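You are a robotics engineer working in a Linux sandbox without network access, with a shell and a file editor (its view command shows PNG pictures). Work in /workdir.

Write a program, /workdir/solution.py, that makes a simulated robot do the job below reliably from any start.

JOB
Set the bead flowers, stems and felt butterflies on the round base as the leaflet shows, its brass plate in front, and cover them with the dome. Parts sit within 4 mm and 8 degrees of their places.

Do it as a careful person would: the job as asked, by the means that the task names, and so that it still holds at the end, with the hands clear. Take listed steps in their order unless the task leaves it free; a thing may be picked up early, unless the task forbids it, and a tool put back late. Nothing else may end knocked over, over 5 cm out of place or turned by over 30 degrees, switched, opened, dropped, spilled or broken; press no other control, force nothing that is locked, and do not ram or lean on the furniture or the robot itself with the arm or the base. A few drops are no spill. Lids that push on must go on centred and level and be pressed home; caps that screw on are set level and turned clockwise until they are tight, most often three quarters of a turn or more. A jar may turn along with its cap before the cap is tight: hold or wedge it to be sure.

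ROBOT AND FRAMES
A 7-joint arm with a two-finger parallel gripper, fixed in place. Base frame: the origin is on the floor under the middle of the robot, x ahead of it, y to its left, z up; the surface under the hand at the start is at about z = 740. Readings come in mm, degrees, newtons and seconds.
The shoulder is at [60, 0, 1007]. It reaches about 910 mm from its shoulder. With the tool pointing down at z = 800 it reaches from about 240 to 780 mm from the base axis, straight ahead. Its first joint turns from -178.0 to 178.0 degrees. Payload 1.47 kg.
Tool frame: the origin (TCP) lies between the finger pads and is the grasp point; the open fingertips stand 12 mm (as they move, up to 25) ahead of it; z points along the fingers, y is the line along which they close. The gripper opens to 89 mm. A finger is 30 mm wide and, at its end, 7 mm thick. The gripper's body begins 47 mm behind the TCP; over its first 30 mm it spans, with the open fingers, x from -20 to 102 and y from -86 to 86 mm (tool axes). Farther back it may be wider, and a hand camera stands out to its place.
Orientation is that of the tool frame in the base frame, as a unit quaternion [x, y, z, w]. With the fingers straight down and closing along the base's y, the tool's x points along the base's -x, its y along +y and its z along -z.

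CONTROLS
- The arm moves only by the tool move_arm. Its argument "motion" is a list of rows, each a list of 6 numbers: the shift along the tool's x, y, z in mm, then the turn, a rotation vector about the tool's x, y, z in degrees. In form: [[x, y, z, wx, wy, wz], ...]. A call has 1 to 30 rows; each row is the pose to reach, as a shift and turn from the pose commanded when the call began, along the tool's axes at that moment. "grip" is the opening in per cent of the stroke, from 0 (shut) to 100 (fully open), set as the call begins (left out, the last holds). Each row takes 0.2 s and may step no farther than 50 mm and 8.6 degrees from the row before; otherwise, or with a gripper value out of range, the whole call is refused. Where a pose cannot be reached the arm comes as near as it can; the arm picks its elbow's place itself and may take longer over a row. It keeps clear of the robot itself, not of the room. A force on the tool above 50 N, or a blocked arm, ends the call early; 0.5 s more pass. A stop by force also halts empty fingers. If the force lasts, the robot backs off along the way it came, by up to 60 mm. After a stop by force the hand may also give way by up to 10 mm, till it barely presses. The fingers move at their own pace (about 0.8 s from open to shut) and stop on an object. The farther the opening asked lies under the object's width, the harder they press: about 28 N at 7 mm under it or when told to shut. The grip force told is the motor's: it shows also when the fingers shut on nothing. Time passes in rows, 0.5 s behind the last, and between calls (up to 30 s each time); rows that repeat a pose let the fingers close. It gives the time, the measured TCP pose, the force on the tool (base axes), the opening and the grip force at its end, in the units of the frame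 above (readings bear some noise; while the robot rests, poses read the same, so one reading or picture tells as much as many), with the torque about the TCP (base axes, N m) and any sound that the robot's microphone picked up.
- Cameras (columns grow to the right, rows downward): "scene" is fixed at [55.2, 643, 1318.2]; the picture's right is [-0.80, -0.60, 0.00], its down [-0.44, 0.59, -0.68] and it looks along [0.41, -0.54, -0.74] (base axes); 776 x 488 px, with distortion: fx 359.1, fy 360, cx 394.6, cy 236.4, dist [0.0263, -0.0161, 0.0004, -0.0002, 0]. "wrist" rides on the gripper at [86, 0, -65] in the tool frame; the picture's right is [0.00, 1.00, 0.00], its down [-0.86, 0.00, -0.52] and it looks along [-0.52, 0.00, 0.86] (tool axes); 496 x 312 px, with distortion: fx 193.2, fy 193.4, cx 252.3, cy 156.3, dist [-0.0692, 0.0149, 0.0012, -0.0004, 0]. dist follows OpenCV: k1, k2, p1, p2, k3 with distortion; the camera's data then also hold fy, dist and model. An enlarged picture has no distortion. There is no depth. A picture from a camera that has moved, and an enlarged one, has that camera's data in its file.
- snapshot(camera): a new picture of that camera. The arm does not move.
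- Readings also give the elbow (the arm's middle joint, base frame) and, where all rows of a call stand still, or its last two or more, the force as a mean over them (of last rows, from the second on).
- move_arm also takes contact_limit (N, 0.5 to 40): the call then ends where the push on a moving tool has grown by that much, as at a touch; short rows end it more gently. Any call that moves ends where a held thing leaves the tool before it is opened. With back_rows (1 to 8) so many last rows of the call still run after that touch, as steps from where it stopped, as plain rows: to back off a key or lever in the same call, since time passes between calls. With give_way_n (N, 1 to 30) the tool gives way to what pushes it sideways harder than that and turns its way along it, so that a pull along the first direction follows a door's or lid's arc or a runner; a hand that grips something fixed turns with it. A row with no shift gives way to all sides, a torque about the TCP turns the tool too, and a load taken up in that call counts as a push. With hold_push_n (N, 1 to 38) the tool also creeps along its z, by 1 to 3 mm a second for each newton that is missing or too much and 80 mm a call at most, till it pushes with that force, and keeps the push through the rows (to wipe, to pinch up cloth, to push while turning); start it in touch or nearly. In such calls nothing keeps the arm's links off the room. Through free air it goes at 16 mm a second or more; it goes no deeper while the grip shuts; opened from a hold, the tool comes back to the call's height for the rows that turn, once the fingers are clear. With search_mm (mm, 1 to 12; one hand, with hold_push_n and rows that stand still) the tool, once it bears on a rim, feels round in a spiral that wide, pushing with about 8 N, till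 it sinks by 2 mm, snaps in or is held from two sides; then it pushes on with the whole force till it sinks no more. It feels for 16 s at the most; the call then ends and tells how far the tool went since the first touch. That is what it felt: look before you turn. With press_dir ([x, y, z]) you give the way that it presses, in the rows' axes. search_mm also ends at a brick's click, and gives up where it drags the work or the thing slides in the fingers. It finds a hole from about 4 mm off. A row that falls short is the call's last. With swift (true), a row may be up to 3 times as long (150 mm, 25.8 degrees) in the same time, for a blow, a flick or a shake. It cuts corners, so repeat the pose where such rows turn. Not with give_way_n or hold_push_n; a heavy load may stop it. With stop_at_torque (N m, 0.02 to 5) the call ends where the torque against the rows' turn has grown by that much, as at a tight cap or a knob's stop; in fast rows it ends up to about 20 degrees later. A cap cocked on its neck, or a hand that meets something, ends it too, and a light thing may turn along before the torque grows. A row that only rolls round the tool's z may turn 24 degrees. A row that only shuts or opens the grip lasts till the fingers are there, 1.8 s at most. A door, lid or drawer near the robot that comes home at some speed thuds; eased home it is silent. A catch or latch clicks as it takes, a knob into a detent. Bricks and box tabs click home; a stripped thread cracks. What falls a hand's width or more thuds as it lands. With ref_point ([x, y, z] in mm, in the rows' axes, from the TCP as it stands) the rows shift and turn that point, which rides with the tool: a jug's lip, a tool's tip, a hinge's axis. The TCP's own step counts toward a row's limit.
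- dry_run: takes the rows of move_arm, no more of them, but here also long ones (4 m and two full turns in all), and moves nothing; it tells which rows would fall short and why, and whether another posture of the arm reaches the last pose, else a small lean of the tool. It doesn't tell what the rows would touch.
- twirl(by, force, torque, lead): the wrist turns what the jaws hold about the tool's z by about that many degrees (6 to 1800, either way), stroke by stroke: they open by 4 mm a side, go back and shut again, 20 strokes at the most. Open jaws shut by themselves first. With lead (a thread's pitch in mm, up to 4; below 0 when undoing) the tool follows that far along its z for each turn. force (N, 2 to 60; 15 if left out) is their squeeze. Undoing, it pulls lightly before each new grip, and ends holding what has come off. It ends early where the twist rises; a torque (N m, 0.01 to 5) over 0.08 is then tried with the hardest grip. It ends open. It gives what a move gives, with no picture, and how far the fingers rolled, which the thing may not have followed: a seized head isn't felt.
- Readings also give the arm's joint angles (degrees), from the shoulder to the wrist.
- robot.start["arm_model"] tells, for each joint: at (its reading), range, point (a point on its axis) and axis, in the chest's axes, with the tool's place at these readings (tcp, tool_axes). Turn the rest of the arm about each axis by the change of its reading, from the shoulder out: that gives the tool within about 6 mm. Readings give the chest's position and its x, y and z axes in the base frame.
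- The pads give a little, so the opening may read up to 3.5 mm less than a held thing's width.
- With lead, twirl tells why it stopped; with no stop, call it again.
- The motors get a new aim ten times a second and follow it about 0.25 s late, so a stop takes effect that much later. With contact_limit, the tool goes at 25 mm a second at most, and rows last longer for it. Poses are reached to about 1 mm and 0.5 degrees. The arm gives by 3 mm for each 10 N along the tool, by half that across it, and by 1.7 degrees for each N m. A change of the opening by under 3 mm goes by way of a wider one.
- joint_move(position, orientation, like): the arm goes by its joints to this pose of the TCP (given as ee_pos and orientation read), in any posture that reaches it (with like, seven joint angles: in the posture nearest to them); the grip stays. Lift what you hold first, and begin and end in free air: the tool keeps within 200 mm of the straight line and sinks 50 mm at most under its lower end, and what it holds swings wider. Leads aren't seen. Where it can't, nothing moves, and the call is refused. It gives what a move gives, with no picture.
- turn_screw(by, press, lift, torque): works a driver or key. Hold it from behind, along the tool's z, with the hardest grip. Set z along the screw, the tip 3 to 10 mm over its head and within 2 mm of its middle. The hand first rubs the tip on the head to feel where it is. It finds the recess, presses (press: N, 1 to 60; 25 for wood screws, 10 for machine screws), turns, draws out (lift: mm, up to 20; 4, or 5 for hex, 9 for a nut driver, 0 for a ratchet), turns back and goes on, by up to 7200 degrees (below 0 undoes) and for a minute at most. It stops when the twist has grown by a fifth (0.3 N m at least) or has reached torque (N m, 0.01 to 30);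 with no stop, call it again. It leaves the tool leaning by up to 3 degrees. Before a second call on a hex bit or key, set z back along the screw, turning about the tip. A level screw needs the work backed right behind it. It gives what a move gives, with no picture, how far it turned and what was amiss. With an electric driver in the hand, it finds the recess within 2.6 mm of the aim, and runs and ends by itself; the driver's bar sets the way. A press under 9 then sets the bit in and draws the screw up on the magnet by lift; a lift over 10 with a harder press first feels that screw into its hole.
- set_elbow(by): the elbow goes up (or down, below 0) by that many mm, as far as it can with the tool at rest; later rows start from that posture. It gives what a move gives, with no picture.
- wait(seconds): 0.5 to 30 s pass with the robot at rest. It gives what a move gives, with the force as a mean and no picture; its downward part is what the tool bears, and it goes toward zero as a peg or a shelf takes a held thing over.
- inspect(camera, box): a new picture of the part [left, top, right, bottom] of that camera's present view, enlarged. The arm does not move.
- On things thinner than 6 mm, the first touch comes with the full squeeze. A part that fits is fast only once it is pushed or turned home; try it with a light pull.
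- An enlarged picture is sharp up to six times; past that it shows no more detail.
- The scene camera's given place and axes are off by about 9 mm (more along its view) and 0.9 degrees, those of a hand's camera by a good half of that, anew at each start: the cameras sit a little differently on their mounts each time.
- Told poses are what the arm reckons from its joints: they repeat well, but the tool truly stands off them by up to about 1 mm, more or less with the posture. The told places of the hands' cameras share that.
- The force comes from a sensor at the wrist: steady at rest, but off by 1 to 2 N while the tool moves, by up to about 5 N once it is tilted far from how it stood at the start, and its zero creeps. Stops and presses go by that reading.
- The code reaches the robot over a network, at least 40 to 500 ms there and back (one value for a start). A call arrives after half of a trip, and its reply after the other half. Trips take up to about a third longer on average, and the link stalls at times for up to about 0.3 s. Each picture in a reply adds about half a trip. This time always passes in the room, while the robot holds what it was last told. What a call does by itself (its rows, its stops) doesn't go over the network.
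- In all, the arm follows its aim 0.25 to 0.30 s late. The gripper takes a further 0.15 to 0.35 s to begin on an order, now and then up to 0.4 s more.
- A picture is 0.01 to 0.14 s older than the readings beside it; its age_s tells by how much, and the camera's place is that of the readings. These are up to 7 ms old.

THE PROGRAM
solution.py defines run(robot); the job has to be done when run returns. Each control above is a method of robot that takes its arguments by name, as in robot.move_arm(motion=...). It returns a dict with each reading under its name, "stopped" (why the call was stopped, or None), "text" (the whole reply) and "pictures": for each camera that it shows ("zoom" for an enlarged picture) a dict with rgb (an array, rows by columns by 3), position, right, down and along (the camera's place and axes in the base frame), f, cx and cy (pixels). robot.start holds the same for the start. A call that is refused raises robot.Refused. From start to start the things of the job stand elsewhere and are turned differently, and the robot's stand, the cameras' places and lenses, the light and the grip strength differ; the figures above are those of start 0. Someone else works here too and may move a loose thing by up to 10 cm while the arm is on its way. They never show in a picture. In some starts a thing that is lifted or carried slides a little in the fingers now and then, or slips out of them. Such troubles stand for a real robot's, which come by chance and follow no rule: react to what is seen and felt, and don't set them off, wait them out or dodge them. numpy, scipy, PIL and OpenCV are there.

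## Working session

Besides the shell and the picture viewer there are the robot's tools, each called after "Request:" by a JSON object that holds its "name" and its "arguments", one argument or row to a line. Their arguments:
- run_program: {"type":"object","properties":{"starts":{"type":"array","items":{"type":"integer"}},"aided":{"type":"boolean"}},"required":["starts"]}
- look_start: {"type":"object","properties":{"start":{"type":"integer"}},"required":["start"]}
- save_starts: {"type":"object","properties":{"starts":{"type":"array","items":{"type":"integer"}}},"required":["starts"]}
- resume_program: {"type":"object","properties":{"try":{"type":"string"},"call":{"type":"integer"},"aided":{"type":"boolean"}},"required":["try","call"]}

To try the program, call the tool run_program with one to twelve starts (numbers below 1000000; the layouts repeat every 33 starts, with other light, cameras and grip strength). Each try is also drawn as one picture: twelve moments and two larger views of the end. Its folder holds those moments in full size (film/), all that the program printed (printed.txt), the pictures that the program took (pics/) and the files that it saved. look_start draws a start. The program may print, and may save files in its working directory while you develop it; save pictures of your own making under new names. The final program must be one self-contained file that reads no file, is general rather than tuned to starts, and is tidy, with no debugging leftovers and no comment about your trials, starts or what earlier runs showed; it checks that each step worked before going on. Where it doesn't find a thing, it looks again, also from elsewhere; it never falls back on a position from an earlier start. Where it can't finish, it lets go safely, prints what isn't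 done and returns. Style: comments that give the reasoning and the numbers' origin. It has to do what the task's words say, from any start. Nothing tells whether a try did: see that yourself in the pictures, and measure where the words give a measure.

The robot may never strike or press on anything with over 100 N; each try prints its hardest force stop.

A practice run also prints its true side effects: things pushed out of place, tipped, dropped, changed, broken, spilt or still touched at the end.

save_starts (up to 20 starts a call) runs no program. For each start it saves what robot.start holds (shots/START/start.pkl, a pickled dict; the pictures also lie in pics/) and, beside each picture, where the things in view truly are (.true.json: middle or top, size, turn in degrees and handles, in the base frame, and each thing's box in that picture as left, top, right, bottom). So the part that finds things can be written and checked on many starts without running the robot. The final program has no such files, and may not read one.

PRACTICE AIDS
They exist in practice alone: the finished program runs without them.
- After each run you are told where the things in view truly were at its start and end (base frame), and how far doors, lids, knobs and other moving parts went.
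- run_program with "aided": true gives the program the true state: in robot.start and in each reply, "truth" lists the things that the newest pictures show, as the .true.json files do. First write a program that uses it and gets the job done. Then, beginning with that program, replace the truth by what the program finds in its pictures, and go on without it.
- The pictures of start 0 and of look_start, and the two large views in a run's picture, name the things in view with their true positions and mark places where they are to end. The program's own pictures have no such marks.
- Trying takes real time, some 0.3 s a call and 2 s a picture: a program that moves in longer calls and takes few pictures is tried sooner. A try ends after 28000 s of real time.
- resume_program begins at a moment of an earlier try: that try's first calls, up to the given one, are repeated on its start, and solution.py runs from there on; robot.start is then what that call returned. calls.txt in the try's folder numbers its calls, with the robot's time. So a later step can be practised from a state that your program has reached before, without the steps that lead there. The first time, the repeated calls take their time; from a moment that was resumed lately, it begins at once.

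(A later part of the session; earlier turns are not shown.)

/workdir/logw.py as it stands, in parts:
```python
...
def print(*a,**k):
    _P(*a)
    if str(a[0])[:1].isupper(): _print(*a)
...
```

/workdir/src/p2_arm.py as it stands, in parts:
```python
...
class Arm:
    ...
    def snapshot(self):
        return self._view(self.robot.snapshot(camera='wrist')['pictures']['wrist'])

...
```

View /workdir/runs/033_start31/film.png

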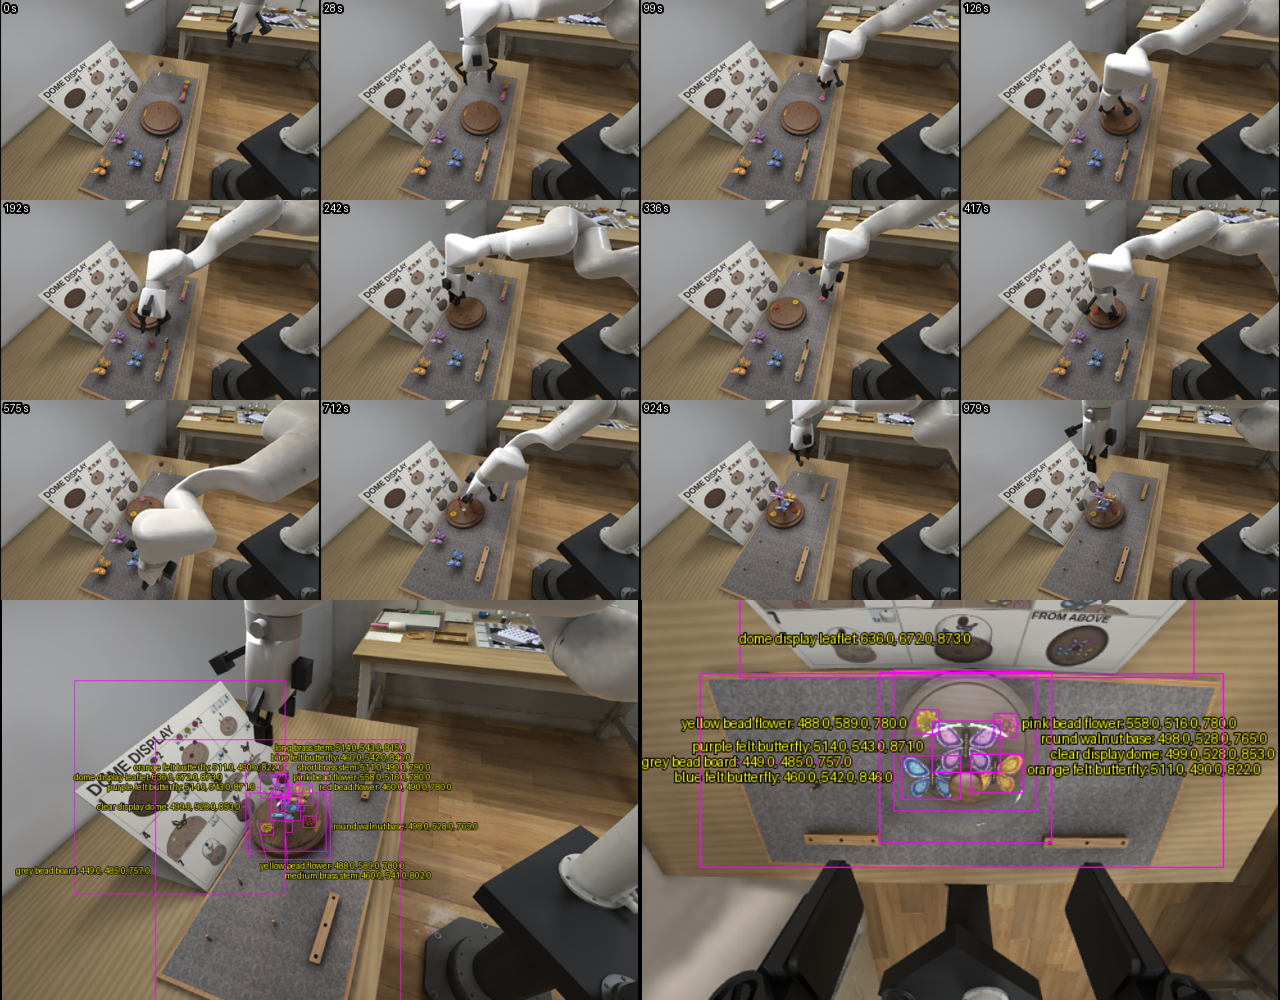

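```bash
cd /workdir && sed -n 44,125p runs/033_start31/calls.txt | awk '{printf "%s:%s:%s  ", $1,$2,$4} END{print ""}'; ls runs/033_start31/pics/*.png | sed 's/.*\///' | tr '\n' ' ' | cut -c1-1100; cat mont.py; cat runs/033_start31/pics/004_zoom.json | head -c 700
```

```text
44:106.0:move_arm  45:106.2:inspect  46:109.0:move_arm  47:111.5:move_arm  48:112.7:move_arm  49:114.1:move_arm  50:114.4:inspect  51:116.3:move_arm  52:118.7:move_arm  53:119.9:move_arm  54:121.1:move_arm  55:121.4:inspect  56:123.4:move_arm  57:125.8:move_arm  58:127.0:move_arm  59:128.2:wait  60:129.2:move_arm  61:131.4:move_arm  62:143.3:move_arm  63:145.2:joint_move  64:146.5:joint_move  65:148.1:joint_move  66:149.7:joint_move  67:151.3:joint_move  68:152.8:joint_move  69:158.1:move_arm  70:161.1:move_arm  71:165.1:move_arm  72:166.8:move_arm  73:168.0:move_arm  74:170.0:move_arm  75:173.6:move_arm  76:173.9:inspect  77:175.3:move_arm  78:180.6:move_arm  79:181.7:move_arm  80:182.0:inspect  81:184.4:set_elbow  82:186.2:move_arm  83:191.8:move_arm  84:193.3:move_arm  85:195.9:move_arm  86:196.2:inspect  87:198.5:move_arm  88:200.7:move_arm  89:202.1:move_arm  90:205.9:move_arm  91:206.2:inspect  92:206.6:inspect  93:212.4:move_arm  94:212.7:snapshot  95:213.4:inspect  96:214.7:inspect  97:215.8:inspect  98:219.8:move_arm  99:220.1:snapshot  100:220.8:inspect  101:222.0:inspect  102:223.2:inspect  103:228.9:move_arm  104:229.2:snapshot  105:229.9:inspect  106:231.1:inspect  107:232.2:inspect  108:233.3:inspect  109:237.5:move_arm  110:240.1:move_arm  111:240.3:inspect  112:240.8:inspect  113:242.3:move_arm  114:242.6:inspect  115:244.5:move_arm  116:246.9:move_arm  117:249.1:move_arm  118:250.5:move_arm  119:251.9:move_arm  120:253.9:move_arm  121:255.4:move_arm  122:259.8:move_arm  123:260.0:inspect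  124:266.0:move_arm  125:266.4:inspect  
000_scene.png 000_wrist.png 003_wrist.png 004_zoom.png 007_zoom.png 010_zoom.png 014_zoom.png 017_zoom.png 019_zoom.png 022_wrist.png 023_wrist.png 025_wrist.png 028_zoom.png 029_zoom.png 030_zoom.png 031_zoom.png 032_zoom.png 033_zoom.png 037_zoom.png 041_zoom.png 046_zoom.png 052_zoom.png 053_zoom.png 056_zoom.png 062_zoom.png 068_zoom.png 094_zoom.png 099_zoom.png 106_zoom.png 112_zoom.png 113_zoom.png 115_wrist.png 117_zoom.png 118_zoom.png 119_zoom.png 121_wrist.png 122_zoom.png 123_zoom.png 124_zoom.png 127_wrist.png 128_zoom.png 129_zoom.png 130_zoom.png 131_zoom.png 134_zoom.png 135_zoom.png 138_zoom.png 148_zoom.png 150_zoom.png 151_zoom.png 157_zoom.png 163_zoom.png 168_zoom.png 176_zoom.png 177_zoom.png 179_zoom.png 188_zoom.png 190_zoom.png 191_zoom.png 195_zoom.png 199_zoom.png 202_zoom.png 207_zoom.png 208_zoom.png 210_zoom.png 219_zoom.png 221_zoom.png 222_zoom.png 231_zoom.png 237_zoom.png 245_zoom.png 253_zoom.png 259_zoom.png 267_zoom.png 273_zoom.png 280_zoom.png 286_zoom.png 290_zoom.png 292_zoom.png 295_zoom.png 301_zoom.png 302_zoom.png 304_zoom.png 313_zoom.png
import sys,cv2,numpy as np
def mont(files,out,cols=2,scale=1.0,label=True):
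    ims=[cv2.imread(f) for f in files]
    ims=[cv2.resize(i,None,fx=scale,fy=scale,interpolation=cv2.INTER_AREA if scale<1 else cv2.INTER_CUBIC) for i in ims]
    h=max(i.shape[0] for i in ims); w=max(i.shape[1] for i in ims)
    rows=(len(ims)+cols-1)//cols
    M=np.zeros((rows*h,cols*w,3),np.uint8)
    for k,i in enumerate(ims):
        if label: cv2.putText(i,'/'.join(files[k].split('/')[-3::2]),(3,12),0,0.4,(0,255,255),1)
        M[k//cols*h:k//cols*h+i.shape[0],k%cols*w:k%cols*w+i.shape[1]]=i
    cv2.imwrite(out,M)
if __name__=='__main__':
    mont(sys.argv[4:],sys.argv[1],int(sys.argv[2]),float(sys.argv[3]))
{"position": [332.8, 431.0, 1129.3], "right": [-0.1238, 0.9924, 0.0052], "down": [0.9262, 0.1136, 0.3597], "along": [0.3562, 0.0493, -0.9331], "f": 549.5, "cx": 215.8, "cy": 208.2, "age_s": 0.037}
```

```bash
cd /workdir && P=runs/033_start31/pics; python mont.py m.png 3 1 $P/052_zoom.png $P/053_zoom.png $P/056_zoom.png $P/062_zoom.png $P/068_zoom.png $P/094_zoom.png $P/099_zoom.png $P/106_zoom.png $P/112_zoom.png $P/113_zoom.png $P/115_wrist.png $P/121_wrist.png; F=runs/033_start31/film; ls $F; python mont.py m2.png 2 1 $F/03_* $F/04_* $F/05_* $F/06_*; sed -n 34,62p runs/033_start31/calls.txt | tr '\n' ';'
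```

```text
00_0s.png
01_28s.png
02_99s.png
03_126s.png
04_192s.png
05_242s.png
06_336s.png
07_417s.png
08_575s.png
09_712s.png
10_924s.png
11_979s.png
34 89.9 s move_arm;35 91.5 s move_arm;36 94.0 s move_arm;37 94.2 s inspect;38 96.3 s move_arm;39 98.5 s move_arm;40 100.0 s move_arm;41 103.1 s move_arm;42 103.3 s inspect;43 103.7 s inspect;44 106.0 s move_arm;45 106.2 s inspect;46 109.0 s move_arm;47 111.5 s move_arm;48 112.7 s move_arm;49 114.1 s move_arm;50 114.4 s inspect;51 116.3 s move_arm;52 118.7 s move_arm;53 119.9 s move_arm;54 121.1 s move_arm;55 121.4 s inspect;56 123.4 s move_arm;57 125.8 s move_arm;58 127.0 s move_arm;59 128.2 s wait;60 129.2 s move_arm;61 131.4 s move_arm;62 143.3 s move_arm;
```

View /workdir/m.png

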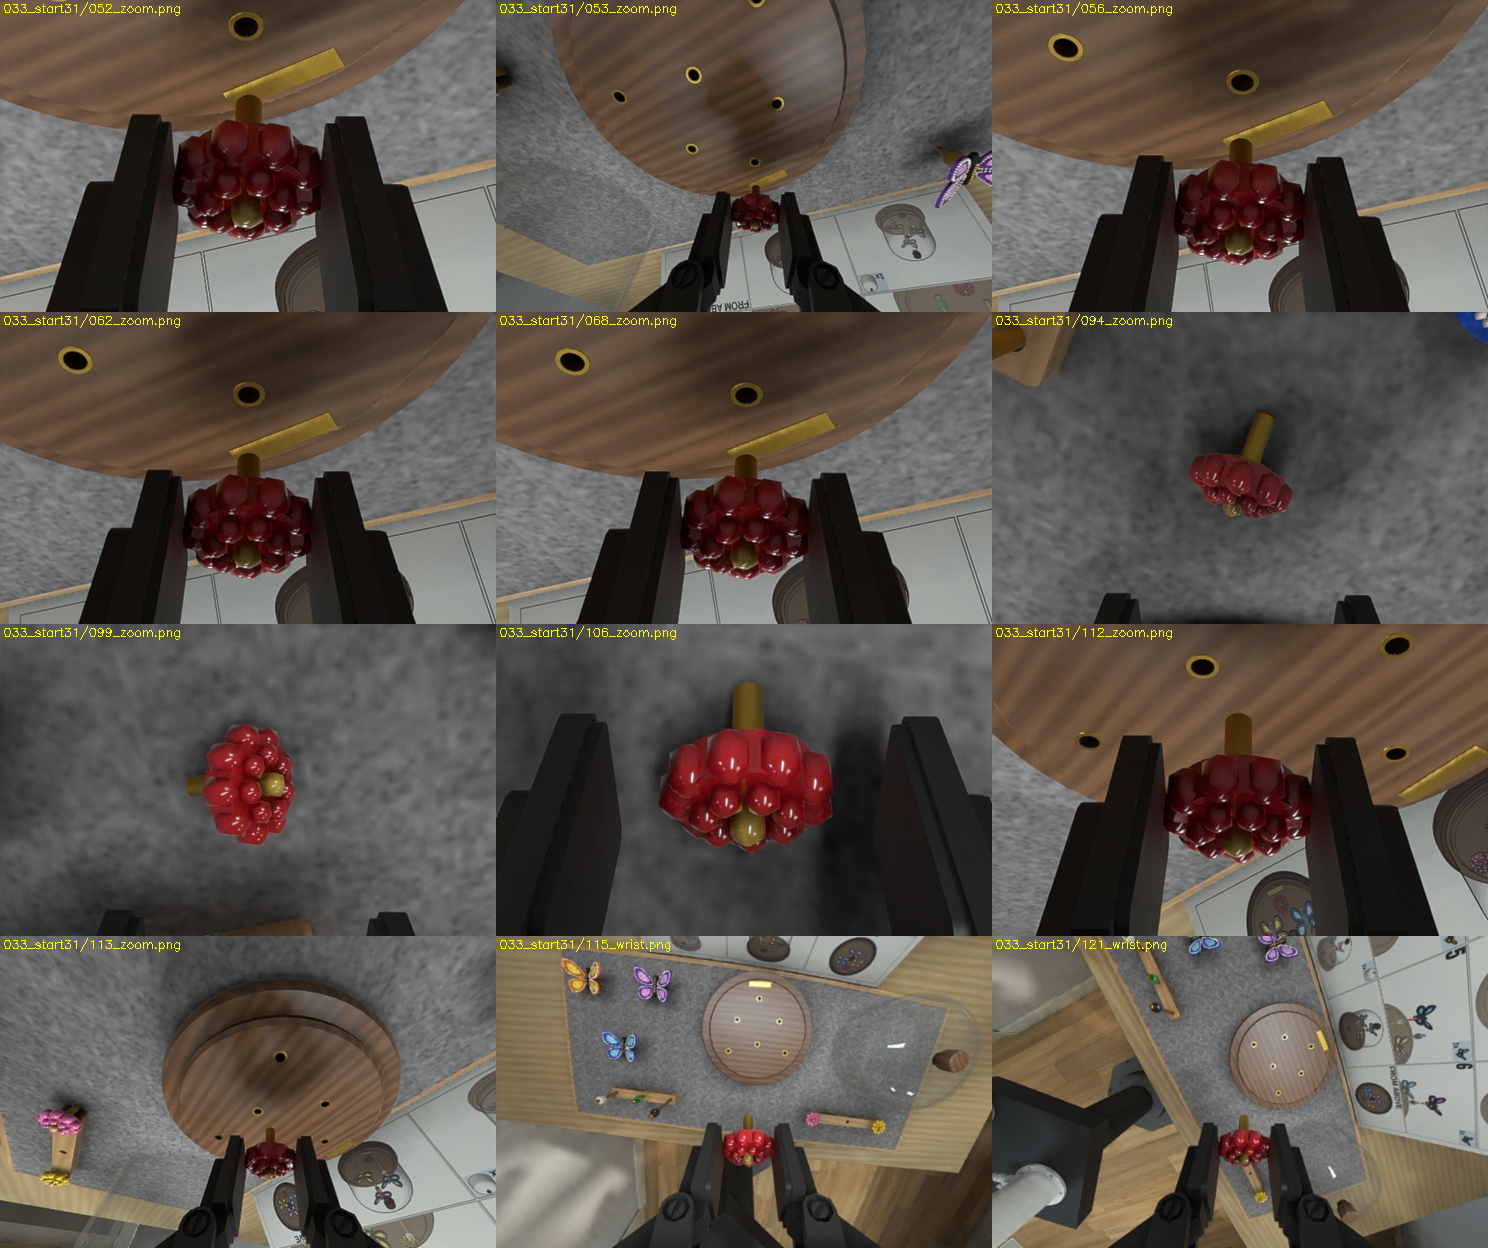

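View /workdir/m2.png

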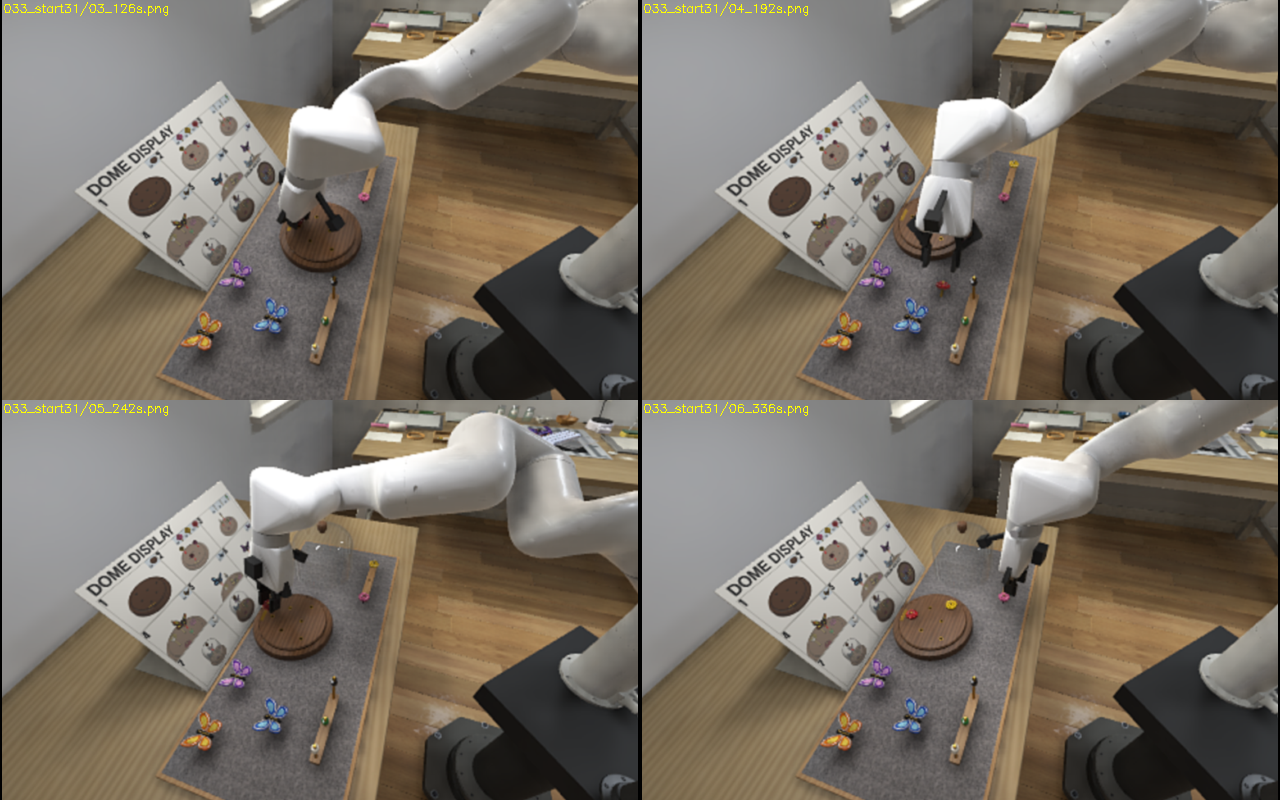

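```bash
cd /workdir && cp solution.py final_run033.py && cat > solution.py <<'EOF'
import numpy as np
from PIL import Image
def run(robot):
    s = robot.start
    print({k: s[k] for k in ('time', 'ee_pos', 'orientation', 'contact_force', 'gripper_width', 'joint angles', 'elbow', 'stopped') if k in s})
    print(s.get('text', '')[:600])
    r = robot.snapshot(camera='scene')
    for t in r.get('truth', []):
        if 'base' in str(t.get('name')) or 'red' in str(t.get('name')):
            print(t)
EOF
cat logw.py | head -80
```

```text
import pickle as _pk, time as _tm, os as _os, traceback as _tb
import builtins as _b
_print=_b.print
_F=open('trace.txt','w')
def _P(*a,**k):
    _print(*a,file=_F); _F.flush()
def print(*a,**k):
    _P(*a)
    if str(a[0])[:1].isupper(): _print(*a)
_NAMES=dict(red='red bead flower',yellow='yellow bead flower',pink='pink bead flower',short='short brass stem',medium='medium brass stem',long='long brass stem',orange='orange felt butterfly',blue='blue felt butterfly',purple='purple felt butterfly',dome='clear display dome',base='round walnut base')
class _Log:
    """development only: records every reply"""
    def __init__(s,r):
        s._r=r; s.start=r.start; s.Refused=r.Refused; s.L=[('start',{},r.start)]; s.fits=[]
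    def __getattr__(s,n):
        f=getattr(s._r,n)
        def g(**k):
            o=f(**k); s.L.append((n,k,o)); i=len(s.L)-1
            for p in o.get('pictures',{}).values(): p['call']=i
            if n=='move_arm': o=dict(o); s.L[-1]=(n,k,dict(o,pictures={}))
            if n not in('snapshot','inspect','dry_run'):
                _P(f"  [{i}] {n[:4]} {len(k.get('motion',[]))} t={o['time']} p={o['ee_pos']} F={o['contact_force']} w={o['gripper_width']} j={[round(x) for x in o['joint angles']]}",*[f'{a}={b if not isinstance(b,float) else round(b,1)}' for a,b in k.items() if a not in('motion','position','orientation','like')],o['stopped'] or '')
                if o['stopped'] and 'contact_limit' not in k: _P('     TEXT',o['text'][:400].replace('\n',' | '))
            else: _P(f'  [{i}] pic')
            return o
        return g
    def save(s):
        _pk.dump(s.L,open('log.pkl','wb')); _pk.dump(s.fits,open('fits.pkl','wb')); _pk.dump(_STATES,open('states.pkl','wb'))
_vi=View.__init__
def _vinit(self,picture,*a,**k):
    _vi(self,picture,*a,**k); self.call=picture.get('call',0); self.args=(a,k)
View.__init__=_vinit
_fit=fit
def fit(shape,pose,views,*a,**k):
    out=_fit(shape,pose,views,*a,**k)
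    import sys
    who=sys._getframe(1).f_code.co_name
    if who in('fit','settle'): who+='_'+sys._getframe(2).f_code.co_name.strip('<>')
    _R.fits.append((who,[tuple(p) for p in shape],tuple(pose),tuple(out),[(v.call,v.args) for v in views]))
    return out
_STATES={}
def _state(j):
    T=lambda p: None if p is None else tuple(p)
    return dict(leaflet=T(j.leaflet),am=j.robot.start['arm_model'],base=T(j.base),board=T(j.board),me=j.arm.mount_error,gains=j.arm.gains,lens={k:v for k,v in j.arm.lens.items()},parts=[(T(p.pose),p.done) for p in j.parts],load=j.load and j.parts.index(j.load),held=T(j.held),skew=j.skew,pose=T(j.arm.pose),hold=getattr(j,'hold',None) and tuple(j.hold))
def _hook(name):
    f=getattr(Job,name)
    def g(self,*a,**k):
        n=len(_R.L)-1+_OFF; _STATES[n]=_state(self); _P(f'== {name} {a[0] if a else ""} after call {n}')
        return f(self,*a,**k)
    setattr(Job,name,g)
for _n in ('set_part','recover','turn_base','review'):
    if hasattr(Job,_n): _hook(_n)
_OFF=0
_ji=Job.__init__
def _jinit(self,robot):
    global _OFF
    S=None
    if robot.start['time']>0:
        run_,n=open('/workdir/resume.txt').read().split(); _OFF=int(n)
        import glob as _g
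        S=_pk.load(open(_g.glob(f'/workdir/runs/{run_}*')[0]+'/states.pkl','rb'))[_OFF]
        robot.start=dict(robot.L[0][2]); 
        if 'ee_pos' not in robot.start: robot.start=dict(robot._r.wait(seconds=.5)); _OFF+=1
        robot.start['pictures']={'wrist':S['lens']}; robot.start['arm_model']=S.get('am') or _pk.load(open('/workdir/arm.pkl','rb'))[1]
    _ji(self,robot)
    if S:
        P=lambda t: None if t is None else Pose(*t)
        self.leaflet=P(S.get('leaflet'))
        self.base,self.board,self.held,self.skew=P(S['base']),P(S['board']),P(S['held']),S['skew']
        self.arm.mount_error,self.arm.gains,self.arm.pose=S['me'],S['gains'],P(S['pose'])
        for p,(q,d) in zip(self.parts,S['parts']): p.pose,p.done=P(q),d
        self.load=None if S['load'] is None else self.parts[S['load']]
        if S.get('hold'): self.hold=Hold(*S['hold'])
Job.__init__=_jinit
_run=run
def run(robot):
    global _R
    _R=r=_Log(robot)
```

Request:
{"name": "resume_program", "arguments": {
  "try": "033_start31",
  "call": 57,
  "aided": true
}}

```text
start 31: the program ran to its end; ended at 126 s after 1 calls; force stops 0; side effects: dome flower red is still touched; picture: runs/034_start31/film.png
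truly, at the start (base frame, mm): round walnut base middle [431.0, 475.0, 765.0], turned 142.0 degrees; red bead flower middle [534.0, 265.0, 765.0], turned -45.0 degrees; yellow bead flower middle [580.0, 219.0, 765.0], turned -45.0 degrees; pink bead flower middle [478.0, 321.0, 765.0], turned 148.0 degrees; short brass stem middle [237.0, 562.0, 776.0], turned -45.0 degrees; orange felt butterfly middle [318.0, 764.0, 781.0], turned -45.0 degrees; medium brass stem middle [198.0, 601.0, 788.0], turned -45.0 degrees; blue felt butterfly middle [286.0, 647.0, 781.0], turned -45.0 degrees; long brass stem middle [276.0, 523.0, 800.0], turned -45.0 degrees; purple felt butterfly middle [399.0, 682.0, 781.0], turned -45.0 degrees; clear display dome middle [658.0, 354.0, 831.0], turned -45.0 degrees
truly, at the end (base frame, mm): round walnut base middle [431.0, 475.0, 765.0], turned 142.0 degrees; red bead flower middle [467.0, 518.0, 796.0], turned -23.0 degrees; pink bead flower middle [478.0, 321.0, 765.0], turned 148.0 degrees; short brass stem middle [237.0, 562.0, 776.0], turned -45.0 degrees; orange felt butterfly middle [318.0, 764.0, 781.0], turned -45.0 degrees; medium brass stem middle [198.0, 601.0, 788.0], turned -45.0 degrees; blue felt butterfly middle [286.0, 647.0, 781.0], turned -45.0 degrees; long brass stem middle [276.0, 523.0, 800.0], turned -45.0 degrees; purple felt butterfly middle [399.0, 682.0, 781.0], turned -45.0 degrees; clear display dome middle [658.0, 354.0, 831.0], turned -45.0 degrees; grey bead board middle [449.0, 484.0, 757.0], turned -45.0 degrees; dome display leaflet middle [636.0, 672.0, 873.0], turned -45.0 degrees
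{'time': 125.8, 'ee_pos': [461.3, 515.3, 823.0], 'orientation': [-0.187, 0.976, 0.026, 0.11], 'contact_force': [-0.7, -0.8, 4.9], 'gripper_width': 29.9, 'joint angles': [38.0, 38.7, 19.1, 92.1, -27.0, 42.1, -131.0], 'elbow': [224.0, 150.0, 1205.1], 'stopped': None}
time: 125.8
ee_pos: [461.3, 515.3, 823.0]
orientation: [-0.187, 0.976, 0.026, 0.11]
contact_force: [-0.7, -0.8, 4.9]
wrist_torque: [0.0, -0.03, 0.01]
gripper_width: 29.9
gripper_force: 22.3
joint angles: [38.0, 38.7, 19.1, 92.1, -27.0, 42.1, -131.0]
elbow: [224.0, 150.0, 1205.1]
joints allow a turn about the tool's z of: [350.0, -50.0]
chest position: [-0.1, 0.1, 1007.0]
chest axes: [[1.0, 0.0, 0.0001], [0.0, 1.0, 0.0001], [-0.0001, -0.0001, 1.0]]
{'name': 'round walnut base', 'centre': [431.0, 475.0, 765.0], 'size': [200.0, 200.0, 30.0], 'yaw': 142.0, 'tilt': 0, 'foot_top_z': [750.0, 780.0]}
{'name': 'red bead flower', 'centre': [467.0, 518.0, 796.0], 'size': [31.0, 31.0, 31.0], 'yaw': -23.0, 'tilt': 7, 'foot_top_z': [777.0, 814.0]}
```

Request:
{"name": "resume_program", "arguments": {
  "try": "033_start31",
  "call": 59,
  "aided": true
}}

```text
start 31: the program ran to its end; ended at 129 s after 1 calls; force stops 0; side effects: dome flower red is still touched; picture: runs/035_start31/film.png
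truly, at the start (base frame, mm): round walnut base middle [431.0, 475.0, 765.0], turned 142.0 degrees; red bead flower middle [534.0, 265.0, 765.0], turned -45.0 degrees; yellow bead flower middle [580.0, 219.0, 765.0], turned -45.0 degrees; pink bead flower middle [478.0, 321.0, 765.0], turned 148.0 degrees; short brass stem middle [237.0, 562.0, 776.0], turned -45.0 degrees; orange felt butterfly middle [318.0, 764.0, 781.0], turned -45.0 degrees; medium brass stem middle [198.0, 601.0, 788.0], turned -45.0 degrees; blue felt butterfly middle [286.0, 647.0, 781.0], turned -45.0 degrees; long brass stem middle [276.0, 523.0, 800.0], turned -45.0 degrees; purple felt butterfly middle [399.0, 682.0, 781.0], turned -45.0 degrees; clear display dome middle [658.0, 354.0, 831.0], turned -45.0 degrees
truly, at the end (base frame, mm): round walnut base middle [431.0, 475.0, 765.0], turned 142.0 degrees; red bead flower middle [466.0, 518.0, 797.0], turned -23.0 degrees; pink bead flower middle [478.0, 321.0, 765.0], turned 148.0 degrees; short brass stem middle [237.0, 562.0, 776.0], turned -45.0 degrees; orange felt butterfly middle [318.0, 764.0, 781.0], turned -45.0 degrees; medium brass stem middle [198.0, 601.0, 788.0], turned -45.0 degrees; blue felt butterfly middle [286.0, 647.0, 781.0], turned -45.0 degrees; long brass stem middle [276.0, 523.0, 800.0], turned -45.0 degrees; purple felt butterfly middle [399.0, 682.0, 781.0], turned -45.0 degrees; clear display dome middle [658.0, 354.0, 831.0], turned -45.0 degrees; grey bead board middle [449.0, 484.0, 757.0], turned -45.0 degrees; dome display leaflet middle [636.0, 672.0, 873.0], turned -45.0 degrees
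{'time': 128.2, 'ee_pos': [461.2, 515.0, 824.1], 'orientation': [-0.187, 0.976, 0.026, 0.108], 'contact_force': [-0.1, -0.1, -0.1], 'gripper_width': 29.9, 'joint angles': [37.9, 38.6, 19.2, 91.9, -26.8, 42.6, -131.2], 'elbow': [223.8, 150.0, 1205.1], 'stopped': None}
time: 128.2
ee_pos: [461.2, 515.0, 824.1]
orientation: [-0.187, 0.976, 0.026, 0.108]
contact_force: [-0.1, -0.1, -0.1]
mean force: [-0.11, -0.16, -0.15]
wrist_torque: [0.01, -0.02, 0.0]
gripper_width: 29.9
gripper_force: 23.1
joint angles: [37.9, 38.6, 19.2, 91.9, -26.8, 42.6, -131.2]
elbow: [223.8, 150.0, 1205.1]
chest position: [0.0, 0.2, 1007.0]
chest axes: [[1.0, 0.0, 0.0], [0.0, 1.0, 0.0], [0.0, 0.0, 1.0]]
{'name': 'round walnut base', 'centre': [431.0, 475.0, 765.0], 'size': [200.0, 200.0, 30.0], 'yaw': 142.0, 'tilt': 0, 'foot_top_z': [750.0, 780.0]}
{'name': 'red bead flower', 'centre': [466.0, 518.0, 797.0], 'size': [31.0, 31.0, 31.0], 'yaw': -23.0, 'tilt': 7, 'foot_top_z': [779.0, 815.0]}
```

Request:
{"name": "resume_program", "arguments": {
  "try": "033_start31",
  "call": 61,
  "aided": true
}}

```text
start 31: the program ran to its end; ended at 132 s after 1 calls; force stops 0; side effects: dome flower red is still touched; picture: runs/036_start31/film.png
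truly, at the start (base frame, mm): round walnut base middle [431.0, 475.0, 765.0], turned 142.0 degrees; red bead flower middle [534.0, 265.0, 765.0], turned -45.0 degrees; yellow bead flower middle [580.0, 219.0, 765.0], turned -45.0 degrees; pink bead flower middle [478.0, 321.0, 765.0], turned 148.0 degrees; short brass stem middle [237.0, 562.0, 776.0], turned -45.0 degrees; orange felt butterfly middle [318.0, 764.0, 781.0], turned -45.0 degrees; medium brass stem middle [198.0, 601.0, 788.0], turned -45.0 degrees; blue felt butterfly middle [286.0, 647.0, 781.0], turned -45.0 degrees; long brass stem middle [276.0, 523.0, 800.0], turned -45.0 degrees; purple felt butterfly middle [399.0, 682.0, 781.0], turned -45.0 degrees; clear display dome middle [658.0, 354.0, 831.0], turned -45.0 degrees
truly, at the end (base frame, mm): round walnut base middle [431.0, 475.0, 765.0], turned 142.0 degrees; red bead flower middle [466.0, 517.0, 837.0], turned -23.0 degrees; yellow bead flower middle [580.0, 219.0, 765.0], turned -45.0 degrees; pink bead flower middle [478.0, 321.0, 765.0], turned 148.0 degrees; short brass stem middle [237.0, 562.0, 776.0], turned -45.0 degrees; orange felt butterfly middle [318.0, 764.0, 781.0], turned -45.0 degrees; medium brass stem middle [198.0, 601.0, 788.0], turned -45.0 degrees; blue felt butterfly middle [286.0, 647.0, 781.0], turned -45.0 degrees; long brass stem middle [276.0, 523.0, 800.0], turned -45.0 degrees; purple felt butterfly middle [399.0, 682.0, 781.0], turned -45.0 degrees; clear display dome middle [658.0, 354.0, 831.0], turned -45.0 degrees; grey bead board middle [449.0, 484.0, 757.0], turned -45.0 degrees; dome display leaflet middle [636.0, 672.0, 873.0], turned -45.0 degrees
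{'time': 131.4, 'ee_pos': [461.2, 515.0, 864.5], 'orientation': [-0.187, 0.976, 0.026, 0.108], 'contact_force': [0.0, -0.2, -0.2], 'gripper_width': 29.9, 'joint angles': [37.0, 35.3, 21.0, 90.6, -25.0, 47.2, -132.9], 'elbow': [216.0, 141.0, 1218.1], 'stopped': None}
time: 131.4
ee_pos: [461.2, 515.0, 864.5]
orientation: [-0.187, 0.976, 0.026, 0.108]
contact_force: [0.0, -0.2, -0.2]
wrist_torque: [0.04, -0.02, 0.01]
gripper_width: 29.9
gripper_force: 22.3
joint angles: [37.0, 35.3, 21.0, 90.6, -25.0, 47.2, -132.9]
elbow: [216.0, 141.0, 1218.1]
joints allow a turn about the tool's z of: [350.0, -50.0]
chest position: [0.0, 0.2, 1007.0]
chest axes: [[1.0, 0.0, 0.0], [0.0, 1.0, 0.0], [0.0, 0.0, 1.0]]
{'name': 'round walnut base', 'centre': [431.0, 475.0, 765.0], 'size': [200.0, 200.0, 30.0], 'yaw': 142.0, 'tilt': 0, 'foot_top_z': [750.0, 780.0]}
{'name': 'red bead flower', 'centre': [466.0, 518.0, 837.0], 'size': [31.0, 31.0, 31.0], 'yaw': -23.0, 'tilt': 7, 'foot_top_z': [819.0, 855.0]}
```

Request:
{"name": "resume_program", "arguments": {
  "try": "033_start31",
  "call": 68,
  "aided": true
}}

```text
start 31: the program ran to its end; ended at 153 s after 1 calls; force stops 0; side effects: dome flower red is still touched; picture: runs/037_start31/film.png
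truly, at the start (base frame, mm): round walnut base middle [431.0, 475.0, 765.0], turned 142.0 degrees; red bead flower middle [534.0, 265.0, 765.0], turned -45.0 degrees; yellow bead flower middle [580.0, 219.0, 765.0], turned -45.0 degrees; pink bead flower middle [478.0, 321.0, 765.0], turned 148.0 degrees; short brass stem middle [237.0, 562.0, 776.0], turned -45.0 degrees; orange felt butterfly middle [318.0, 764.0, 781.0], turned -45.0 degrees; medium brass stem middle [198.0, 601.0, 788.0], turned -45.0 degrees; blue felt butterfly middle [286.0, 647.0, 781.0], turned -45.0 degrees; long brass stem middle [276.0, 523.0, 800.0], turned -45.0 degrees; purple felt butterfly middle [399.0, 682.0, 781.0], turned -45.0 degrees; clear display dome middle [658.0, 354.0, 831.0], turned -45.0 degrees
truly, at the end (base frame, mm): round walnut base middle [431.0, 475.0, 765.0], turned 142.0 degrees; red bead flower middle [355.0, 379.0, 1042.0], turned -173.0 degrees; yellow bead flower middle [580.0, 219.0, 765.0], turned -45.0 degrees; pink bead flower middle [478.0, 321.0, 765.0], turned 148.0 degrees; short brass stem middle [237.0, 562.0, 776.0], turned -45.0 degrees; orange felt butterfly middle [318.0, 764.0, 781.0], turned -45.0 degrees; medium brass stem middle [198.0, 601.0, 788.0], turned -45.0 degrees; blue felt butterfly middle [286.0, 647.0, 781.0], turned -45.0 degrees; long brass stem middle [276.0, 523.0, 800.0], turned -45.0 degrees; purple felt butterfly middle [399.0, 682.0, 781.0], turned -45.0 degrees; clear display dome middle [658.0, 354.0, 831.0], turned -45.0 degrees; grey bead board middle [449.0, 484.0, 757.0], turned -45.0 degrees
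{'time': 152.8, 'ee_pos': [354.6, 378.1, 1070.1], 'orientation': [0.899, 0.437, -0.001, 0.001], 'contact_force': [0.2, 0.2, -0.1], 'gripper_width': 29.9, 'joint angles': [43.8, 0.1, 8.3, 99.8, 0.0, 80.2, 0.2], 'elbow': [93.0, 42.0, 1300.1], 'stopped': None}
time: 152.8
ee_pos: [354.6, 378.1, 1070.1]
orientation: [0.899, 0.437, -0.001, 0.001]
contact_force: [0.2, 0.2, -0.1]
wrist_torque: [-0.03, 0.03, 0.0]
gripper_width: 29.9
gripper_force: 22.3
joint angles: [43.8, 0.1, 8.3, 99.8, 0.0, 80.2, 0.2]
elbow: [93.0, 42.0, 1300.1]
chest position: [0.0, 0.2, 1007.0]
chest axes: [[1.0, 0.0, 0.0], [0.0, 1.0, 0.0], [0.0, 0.0, 1.0]]
{'name': 'round walnut base', 'centre': [431.0, 475.0, 765.0], 'size': [200.0, 200.0, 30.0], 'yaw': 142.0, 'tilt': 0, 'foot_top_z': [750.0, 780.0]}
{'name': 'red bead flower', 'centre': [355.0, 379.0, 1042.0], 'size': [31.0, 31.0, 31.0], 'yaw': -173.0, 'tilt': 6, 'foot_top_z': [1024.0, 1060.0]}
```

Request:
{"name": "resume_program", "arguments": {
  "try": "033_start31",
  "call": 70,
  "aided": true
}}

```text
start 31: the program ran to its end; ended at 162 s after 1 calls; force stops 0; side effects: dome flower red is still touched; picture: runs/038_start31/film.png
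truly, at the start (base frame, mm): round walnut base middle [431.0, 475.0, 765.0], turned 142.0 degrees; red bead flower middle [534.0, 265.0, 765.0], turned -45.0 degrees; yellow bead flower middle [580.0, 219.0, 765.0], turned -45.0 degrees; pink bead flower middle [478.0, 321.0, 765.0], turned 148.0 degrees; short brass stem middle [237.0, 562.0, 776.0], turned -45.0 degrees; orange felt butterfly middle [318.0, 764.0, 781.0], turned -45.0 degrees; medium brass stem middle [198.0, 601.0, 788.0], turned -45.0 degrees; blue felt butterfly middle [286.0, 647.0, 781.0], turned -45.0 degrees; long brass stem middle [276.0, 523.0, 800.0], turned -45.0 degrees; purple felt butterfly middle [399.0, 682.0, 781.0], turned -45.0 degrees; clear display dome middle [658.0, 354.0, 831.0], turned -45.0 degrees
truly, at the end (base frame, mm): round walnut base middle [431.0, 475.0, 765.0], turned 142.0 degrees; red bead flower middle [322.0, 571.0, 788.0], turned -96.0 degrees; pink bead flower middle [478.0, 321.0, 765.0], turned 148.0 degrees; short brass stem middle [237.0, 562.0, 776.0], turned -45.0 degrees; orange felt butterfly middle [318.0, 764.0, 781.0], turned -45.0 degrees; medium brass stem middle [198.0, 601.0, 788.0], turned -45.0 degrees; blue felt butterfly middle [286.0, 647.0, 781.0], turned -45.0 degrees; long brass stem middle [276.0, 523.0, 800.0], turned -45.0 degrees; purple felt butterfly middle [399.0, 682.0, 781.0], turned -45.0 degrees; clear display dome middle [658.0, 354.0, 831.0], turned -45.0 degrees; grey bead board middle [449.0, 484.0, 757.0], turned -45.0 degrees; dome display leaflet middle [636.0, 672.0, 873.0], turned -45.0 degrees
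{'time': 161.1, 'ee_pos': [337.9, 558.9, 807.3], 'orientation': [0.302, 0.876, 0.124, -0.355], 'contact_force': [0.7, -0.1, 0.7], 'gripper_width': 29.9, 'joint angles': [39.4, 44.3, 14.5, 89.1, 41.8, 57.2, -118.3], 'elbow': [238.0, 163.0, 1181.1], 'stopped': None}
time: 161.1
ee_pos: [337.9, 558.9, 807.3]
orientation: [0.302, 0.876, 0.124, -0.355]
contact_force: [0.7, -0.1, 0.7]
wrist_torque: [-0.05, 0.01, 0.05]
gripper_width: 29.9
gripper_force: 22.3
joint angles: [39.4, 44.3, 14.5, 89.1, 41.8, 57.2, -118.3]
elbow: [238.0, 163.0, 1181.1]
joints allow a turn about the tool's z of: [300.0, -110.0]
chest position: [0.0, 0.2, 1007.0]
chest axes: [[1.0, 0.0, 0.0], [0.0, 1.0, 0.0], [0.0, 0.0, 1.0]]
{'name': 'round walnut base', 'centre': [431.0, 475.0, 765.0], 'size': [200.0, 200.0, 30.0], 'yaw': 142.0, 'tilt': 0, 'foot_top_z': [750.0, 780.0]}
{'name': 'red bead flower', 'centre': [322.0, 571.0, 788.0], 'size': [31.0, 31.0, 31.0], 'yaw': -96.0, 'tilt': 50, 'foot_top_z': [761.0, 814.0]}
```

Request:
{"name": "resume_program", "arguments": {
  "try": "033_start31",
  "call": 74,
  "aided": true
}}

```text
start 31: the program ran to its end; ended at 171 s after 1 calls; force stops 0; side effects: none; picture: runs/039_start31/film.png
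truly, at the start (base frame, mm): round walnut base middle [431.0, 475.0, 765.0], turned 142.0 degrees; red bead flower middle [534.0, 265.0, 765.0], turned -45.0 degrees; yellow bead flower middle [580.0, 219.0, 765.0], turned -45.0 degrees; pink bead flower middle [478.0, 321.0, 765.0], turned 148.0 degrees; short brass stem middle [237.0, 562.0, 776.0], turned -45.0 degrees; orange felt butterfly middle [318.0, 764.0, 781.0], turned -45.0 degrees; medium brass stem middle [198.0, 601.0, 788.0], turned -45.0 degrees; blue felt butterfly middle [286.0, 647.0, 781.0], turned -45.0 degrees; long brass stem middle [276.0, 523.0, 800.0], turned -45.0 degrees; purple felt butterfly middle [399.0, 682.0, 781.0], turned -45.0 degrees; clear display dome middle [658.0, 354.0, 831.0], turned -45.0 degrees
truly, at the end (base frame, mm): round walnut base middle [431.0, 475.0, 765.0], turned 142.0 degrees; red bead flower middle [324.0, 572.0, 760.0], turned -99.0 degrees; pink bead flower middle [478.0, 321.0, 765.0], turned 148.0 degrees; short brass stem middle [237.0, 562.0, 776.0], turned -45.0 degrees; orange felt butterfly middle [318.0, 764.0, 781.0], turned -45.0 degrees; medium brass stem middle [198.0, 601.0, 788.0], turned -45.0 degrees; blue felt butterfly middle [286.0, 647.0, 781.0], turned -45.0 degrees; long brass stem middle [276.0, 523.0, 800.0], turned -45.0 degrees; purple felt butterfly middle [399.0, 682.0, 781.0], turned -45.0 degrees; clear display dome middle [658.0, 354.0, 831.0], turned -45.0 degrees; grey bead board middle [449.0, 484.0, 757.0], turned -45.0 degrees; dome display leaflet middle [636.0, 672.0, 873.0], turned -45.0 degrees
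{'time': 170.0, 'ee_pos': [338.1, 559.3, 805.3], 'orientation': [0.302, 0.876, 0.124, -0.355], 'contact_force': [0.9, 0.0, 0.5], 'gripper_width': 40.1, 'joint angles': [40.2, 44.5, 13.5, 88.9, 42.5, 57.3, -118.8], 'elbow': [237.0, 165.0, 1180.1], 'stopped': None}
time: 170.0
ee_pos: [338.1, 559.3, 805.3]
orientation: [0.302, 0.876, 0.124, -0.355]
contact_force: [0.9, 0.0, 0.5]
wrist_torque: [-0.04, 0.06, 0.06]
gripper_width: 40.1
gripper_force: 0.2
joint angles: [40.2, 44.5, 13.5, 88.9, 42.5, 57.3, -118.8]
elbow: [237.0, 165.0, 1180.1]
joints allow a turn about the tool's z of: [300.0, -110.0]
chest position: [0.0, 0.2, 1007.0]
chest axes: [[1.0, 0.0, 0.0], [0.0, 1.0, 0.0], [0.0, 0.0, 1.0]]
{'name': 'round walnut base', 'centre': [431.0, 475.0, 765.0], 'size': [200.0, 200.0, 30.0], 'yaw': 142.0, 'tilt': 0, 'foot_top_z': [750.0, 780.0]}
{'name': 'red bead flower', 'centre': [324.0, 572.0, 760.0], 'size': [31.0, 31.0, 31.0], 'yaw': -99.0, 'tilt': 56, 'foot_top_z': [734.0, 787.0]}
```

Request:
{"name": "resume_program", "arguments": {
  "try": "033_start31",
  "call": 77,
  "aided": true
}}

```text
start 31: the program ran to its end; ended at 176 s after 1 calls; force stops 0; side effects: none; picture: runs/040_start31/film.png
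truly, at the start (base frame, mm): round walnut base middle [431.0, 475.0, 765.0], turned 142.0 degrees; red bead flower middle [534.0, 265.0, 765.0], turned -45.0 degrees; yellow bead flower middle [580.0, 219.0, 765.0], turned -45.0 degrees; pink bead flower middle [478.0, 321.0, 765.0], turned 148.0 degrees; short brass stem middle [237.0, 562.0, 776.0], turned -45.0 degrees; orange felt butterfly middle [318.0, 764.0, 781.0], turned -45.0 degrees; medium brass stem middle [198.0, 601.0, 788.0], turned -45.0 degrees; blue felt butterfly middle [286.0, 647.0, 781.0], turned -45.0 degrees; long brass stem middle [276.0, 523.0, 800.0], turned -45.0 degrees; purple felt butterfly middle [399.0, 682.0, 781.0], turned -45.0 degrees; clear display dome middle [658.0, 354.0, 831.0], turned -45.0 degrees
truly, at the end (base frame, mm): round walnut base middle [489.0, 523.0, 765.0], turned 141.0 degrees; red bead flower middle [324.0, 572.0, 760.0], turned -99.0 degrees; yellow bead flower middle [580.0, 219.0, 765.0], turned -45.0 degrees; pink bead flower middle [478.0, 321.0, 765.0], turned 148.0 degrees; short brass stem middle [237.0, 562.0, 776.0], turned -45.0 degrees; orange felt butterfly middle [318.0, 764.0, 781.0], turned -45.0 degrees; medium brass stem middle [198.0, 601.0, 788.0], turned -45.0 degrees; blue felt butterfly middle [286.0, 647.0, 781.0], turned -45.0 degrees; long brass stem middle [276.0, 523.0, 800.0], turned -45.0 degrees; purple felt butterfly middle [400.0, 682.0, 781.0], turned -45.0 degrees; clear display dome middle [658.0, 354.0, 831.0], turned -45.0 degrees; grey bead board middle [449.0, 485.0, 757.0], turned -45.0 degrees; dome display leaflet middle [636.0, 672.0, 873.0], turned -45.0 degrees
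{'time': 175.3, 'ee_pos': [352.4, 560.5, 846.6], 'orientation': [0.128, 0.992, 0.003, 0.0], 'contact_force': [0.3, 0.0, 0.1], 'gripper_width': 46.9, 'joint angles': [63.9, 38.1, -1.9, 83.3, 1.4, 58.4, -103.7], 'elbow': [159.0, 199.0, 1205.1], 'stopped': None}
time: 175.3
ee_pos: [352.4, 560.5, 846.6]
orientation: [0.128, 0.992, 0.003, 0.0]
contact_force: [0.3, 0.0, 0.1]
wrist_torque: [0.0, 0.03, 0.0]
gripper_width: 46.9
gripper_force: 0.2
joint angles: [63.9, 38.1, -1.9, 83.3, 1.4, 58.4, -103.7]
elbow: [159.0, 199.0, 1205.1]
joints allow a turn about the tool's z of: [300.0, -80.0]
chest position: [0.0, 0.2, 1007.0]
chest axes: [[1.0, 0.0, 0.0], [0.0, 1.0, 0.0], [0.0, 0.0, 1.0]]
{'name': 'round walnut base', 'centre': [489.0, 523.0, 765.0], 'size': [200.0, 200.0, 30.0], 'yaw': 141.0, 'tilt': 0, 'foot_top_z': [750.0, 780.0]}
{'name': 'red bead flower', 'centre': [324.0, 572.0, 760.0], 'size': [31.0, 31.0, 31.0], 'yaw': -99.0, 'tilt': 56, 'foot_top_z': [734.0, 787.0]}
```

Request:
{"name": "resume_program", "arguments": {
  "try": "033_start31",
  "call": 80,
  "aided": true
}}

```text
start 31: the program ran to its end; ended at 183 s after 1 calls; force stops 0; side effects: none; picture: runs/041_start31/film.png
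truly, at the start (base frame, mm): round walnut base middle [431.0, 475.0, 765.0], turned 142.0 degrees; red bead flower middle [534.0, 265.0, 765.0], turned -45.0 degrees; yellow bead flower middle [580.0, 219.0, 765.0], turned -45.0 degrees; pink bead flower middle [478.0, 321.0, 765.0], turned 148.0 degrees; short brass stem middle [237.0, 562.0, 776.0], turned -45.0 degrees; orange felt butterfly middle [318.0, 764.0, 781.0], turned -45.0 degrees; medium brass stem middle [198.0, 601.0, 788.0], turned -45.0 degrees; blue felt butterfly middle [286.0, 647.0, 781.0], turned -45.0 degrees; long brass stem middle [276.0, 523.0, 800.0], turned -45.0 degrees; purple felt butterfly middle [399.0, 682.0, 781.0], turned -45.0 degrees; clear display dome middle [658.0, 354.0, 831.0], turned -45.0 degrees
truly, at the end (base frame, mm): round walnut base middle [489.0, 523.0, 765.0], turned 141.0 degrees; red bead flower middle [324.0, 572.0, 760.0], turned -99.0 degrees; short brass stem middle [237.0, 562.0, 776.0], turned -45.0 degrees; orange felt butterfly middle [318.0, 764.0, 781.0], turned -45.0 degrees; medium brass stem middle [198.0, 601.0, 788.0], turned -45.0 degrees; blue felt butterfly middle [286.0, 647.0, 781.0], turned -45.0 degrees; long brass stem middle [276.0, 523.0, 800.0], turned -45.0 degrees; purple felt butterfly middle [400.0, 682.0, 781.0], turned -45.0 degrees; clear display dome middle [658.0, 354.0, 831.0], turned -45.0 degrees; grey bead board middle [449.0, 485.0, 757.0], turned -45.0 degrees; dome display leaflet middle [636.0, 672.0, 873.0], turned -45.0 degrees
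{'time': 182.0, 'ee_pos': [306.4, 553.7, 821.7], 'orientation': [0.966, 0.259, 0.002, -0.001], 'contact_force': [0.3, 0.0, 0.2], 'gripper_width': 46.9, 'joint angles': [87.5, 38.2, -26.9, 92.2, 20.1, 54.2, 23.8], 'elbow': [93.2, 216.9, 1207.9], 'stopped': None}
2.57 times; it has an f, cx and cy of its own
{'name': 'round walnut base', 'centre': [489.0, 523.0, 765.0], 'size': [200.0, 200.0, 30.0], 'yaw': 141.0, 'tilt': 0, 'foot_top_z': [750.0, 780.0]}
{'name': 'red bead flower', 'centre': [324.0, 572.0, 760.0], 'size': [31.0, 31.0, 31.0], 'yaw': -99.0, 'tilt': 56, 'foot_top_z': [734.0, 787.0]}
```

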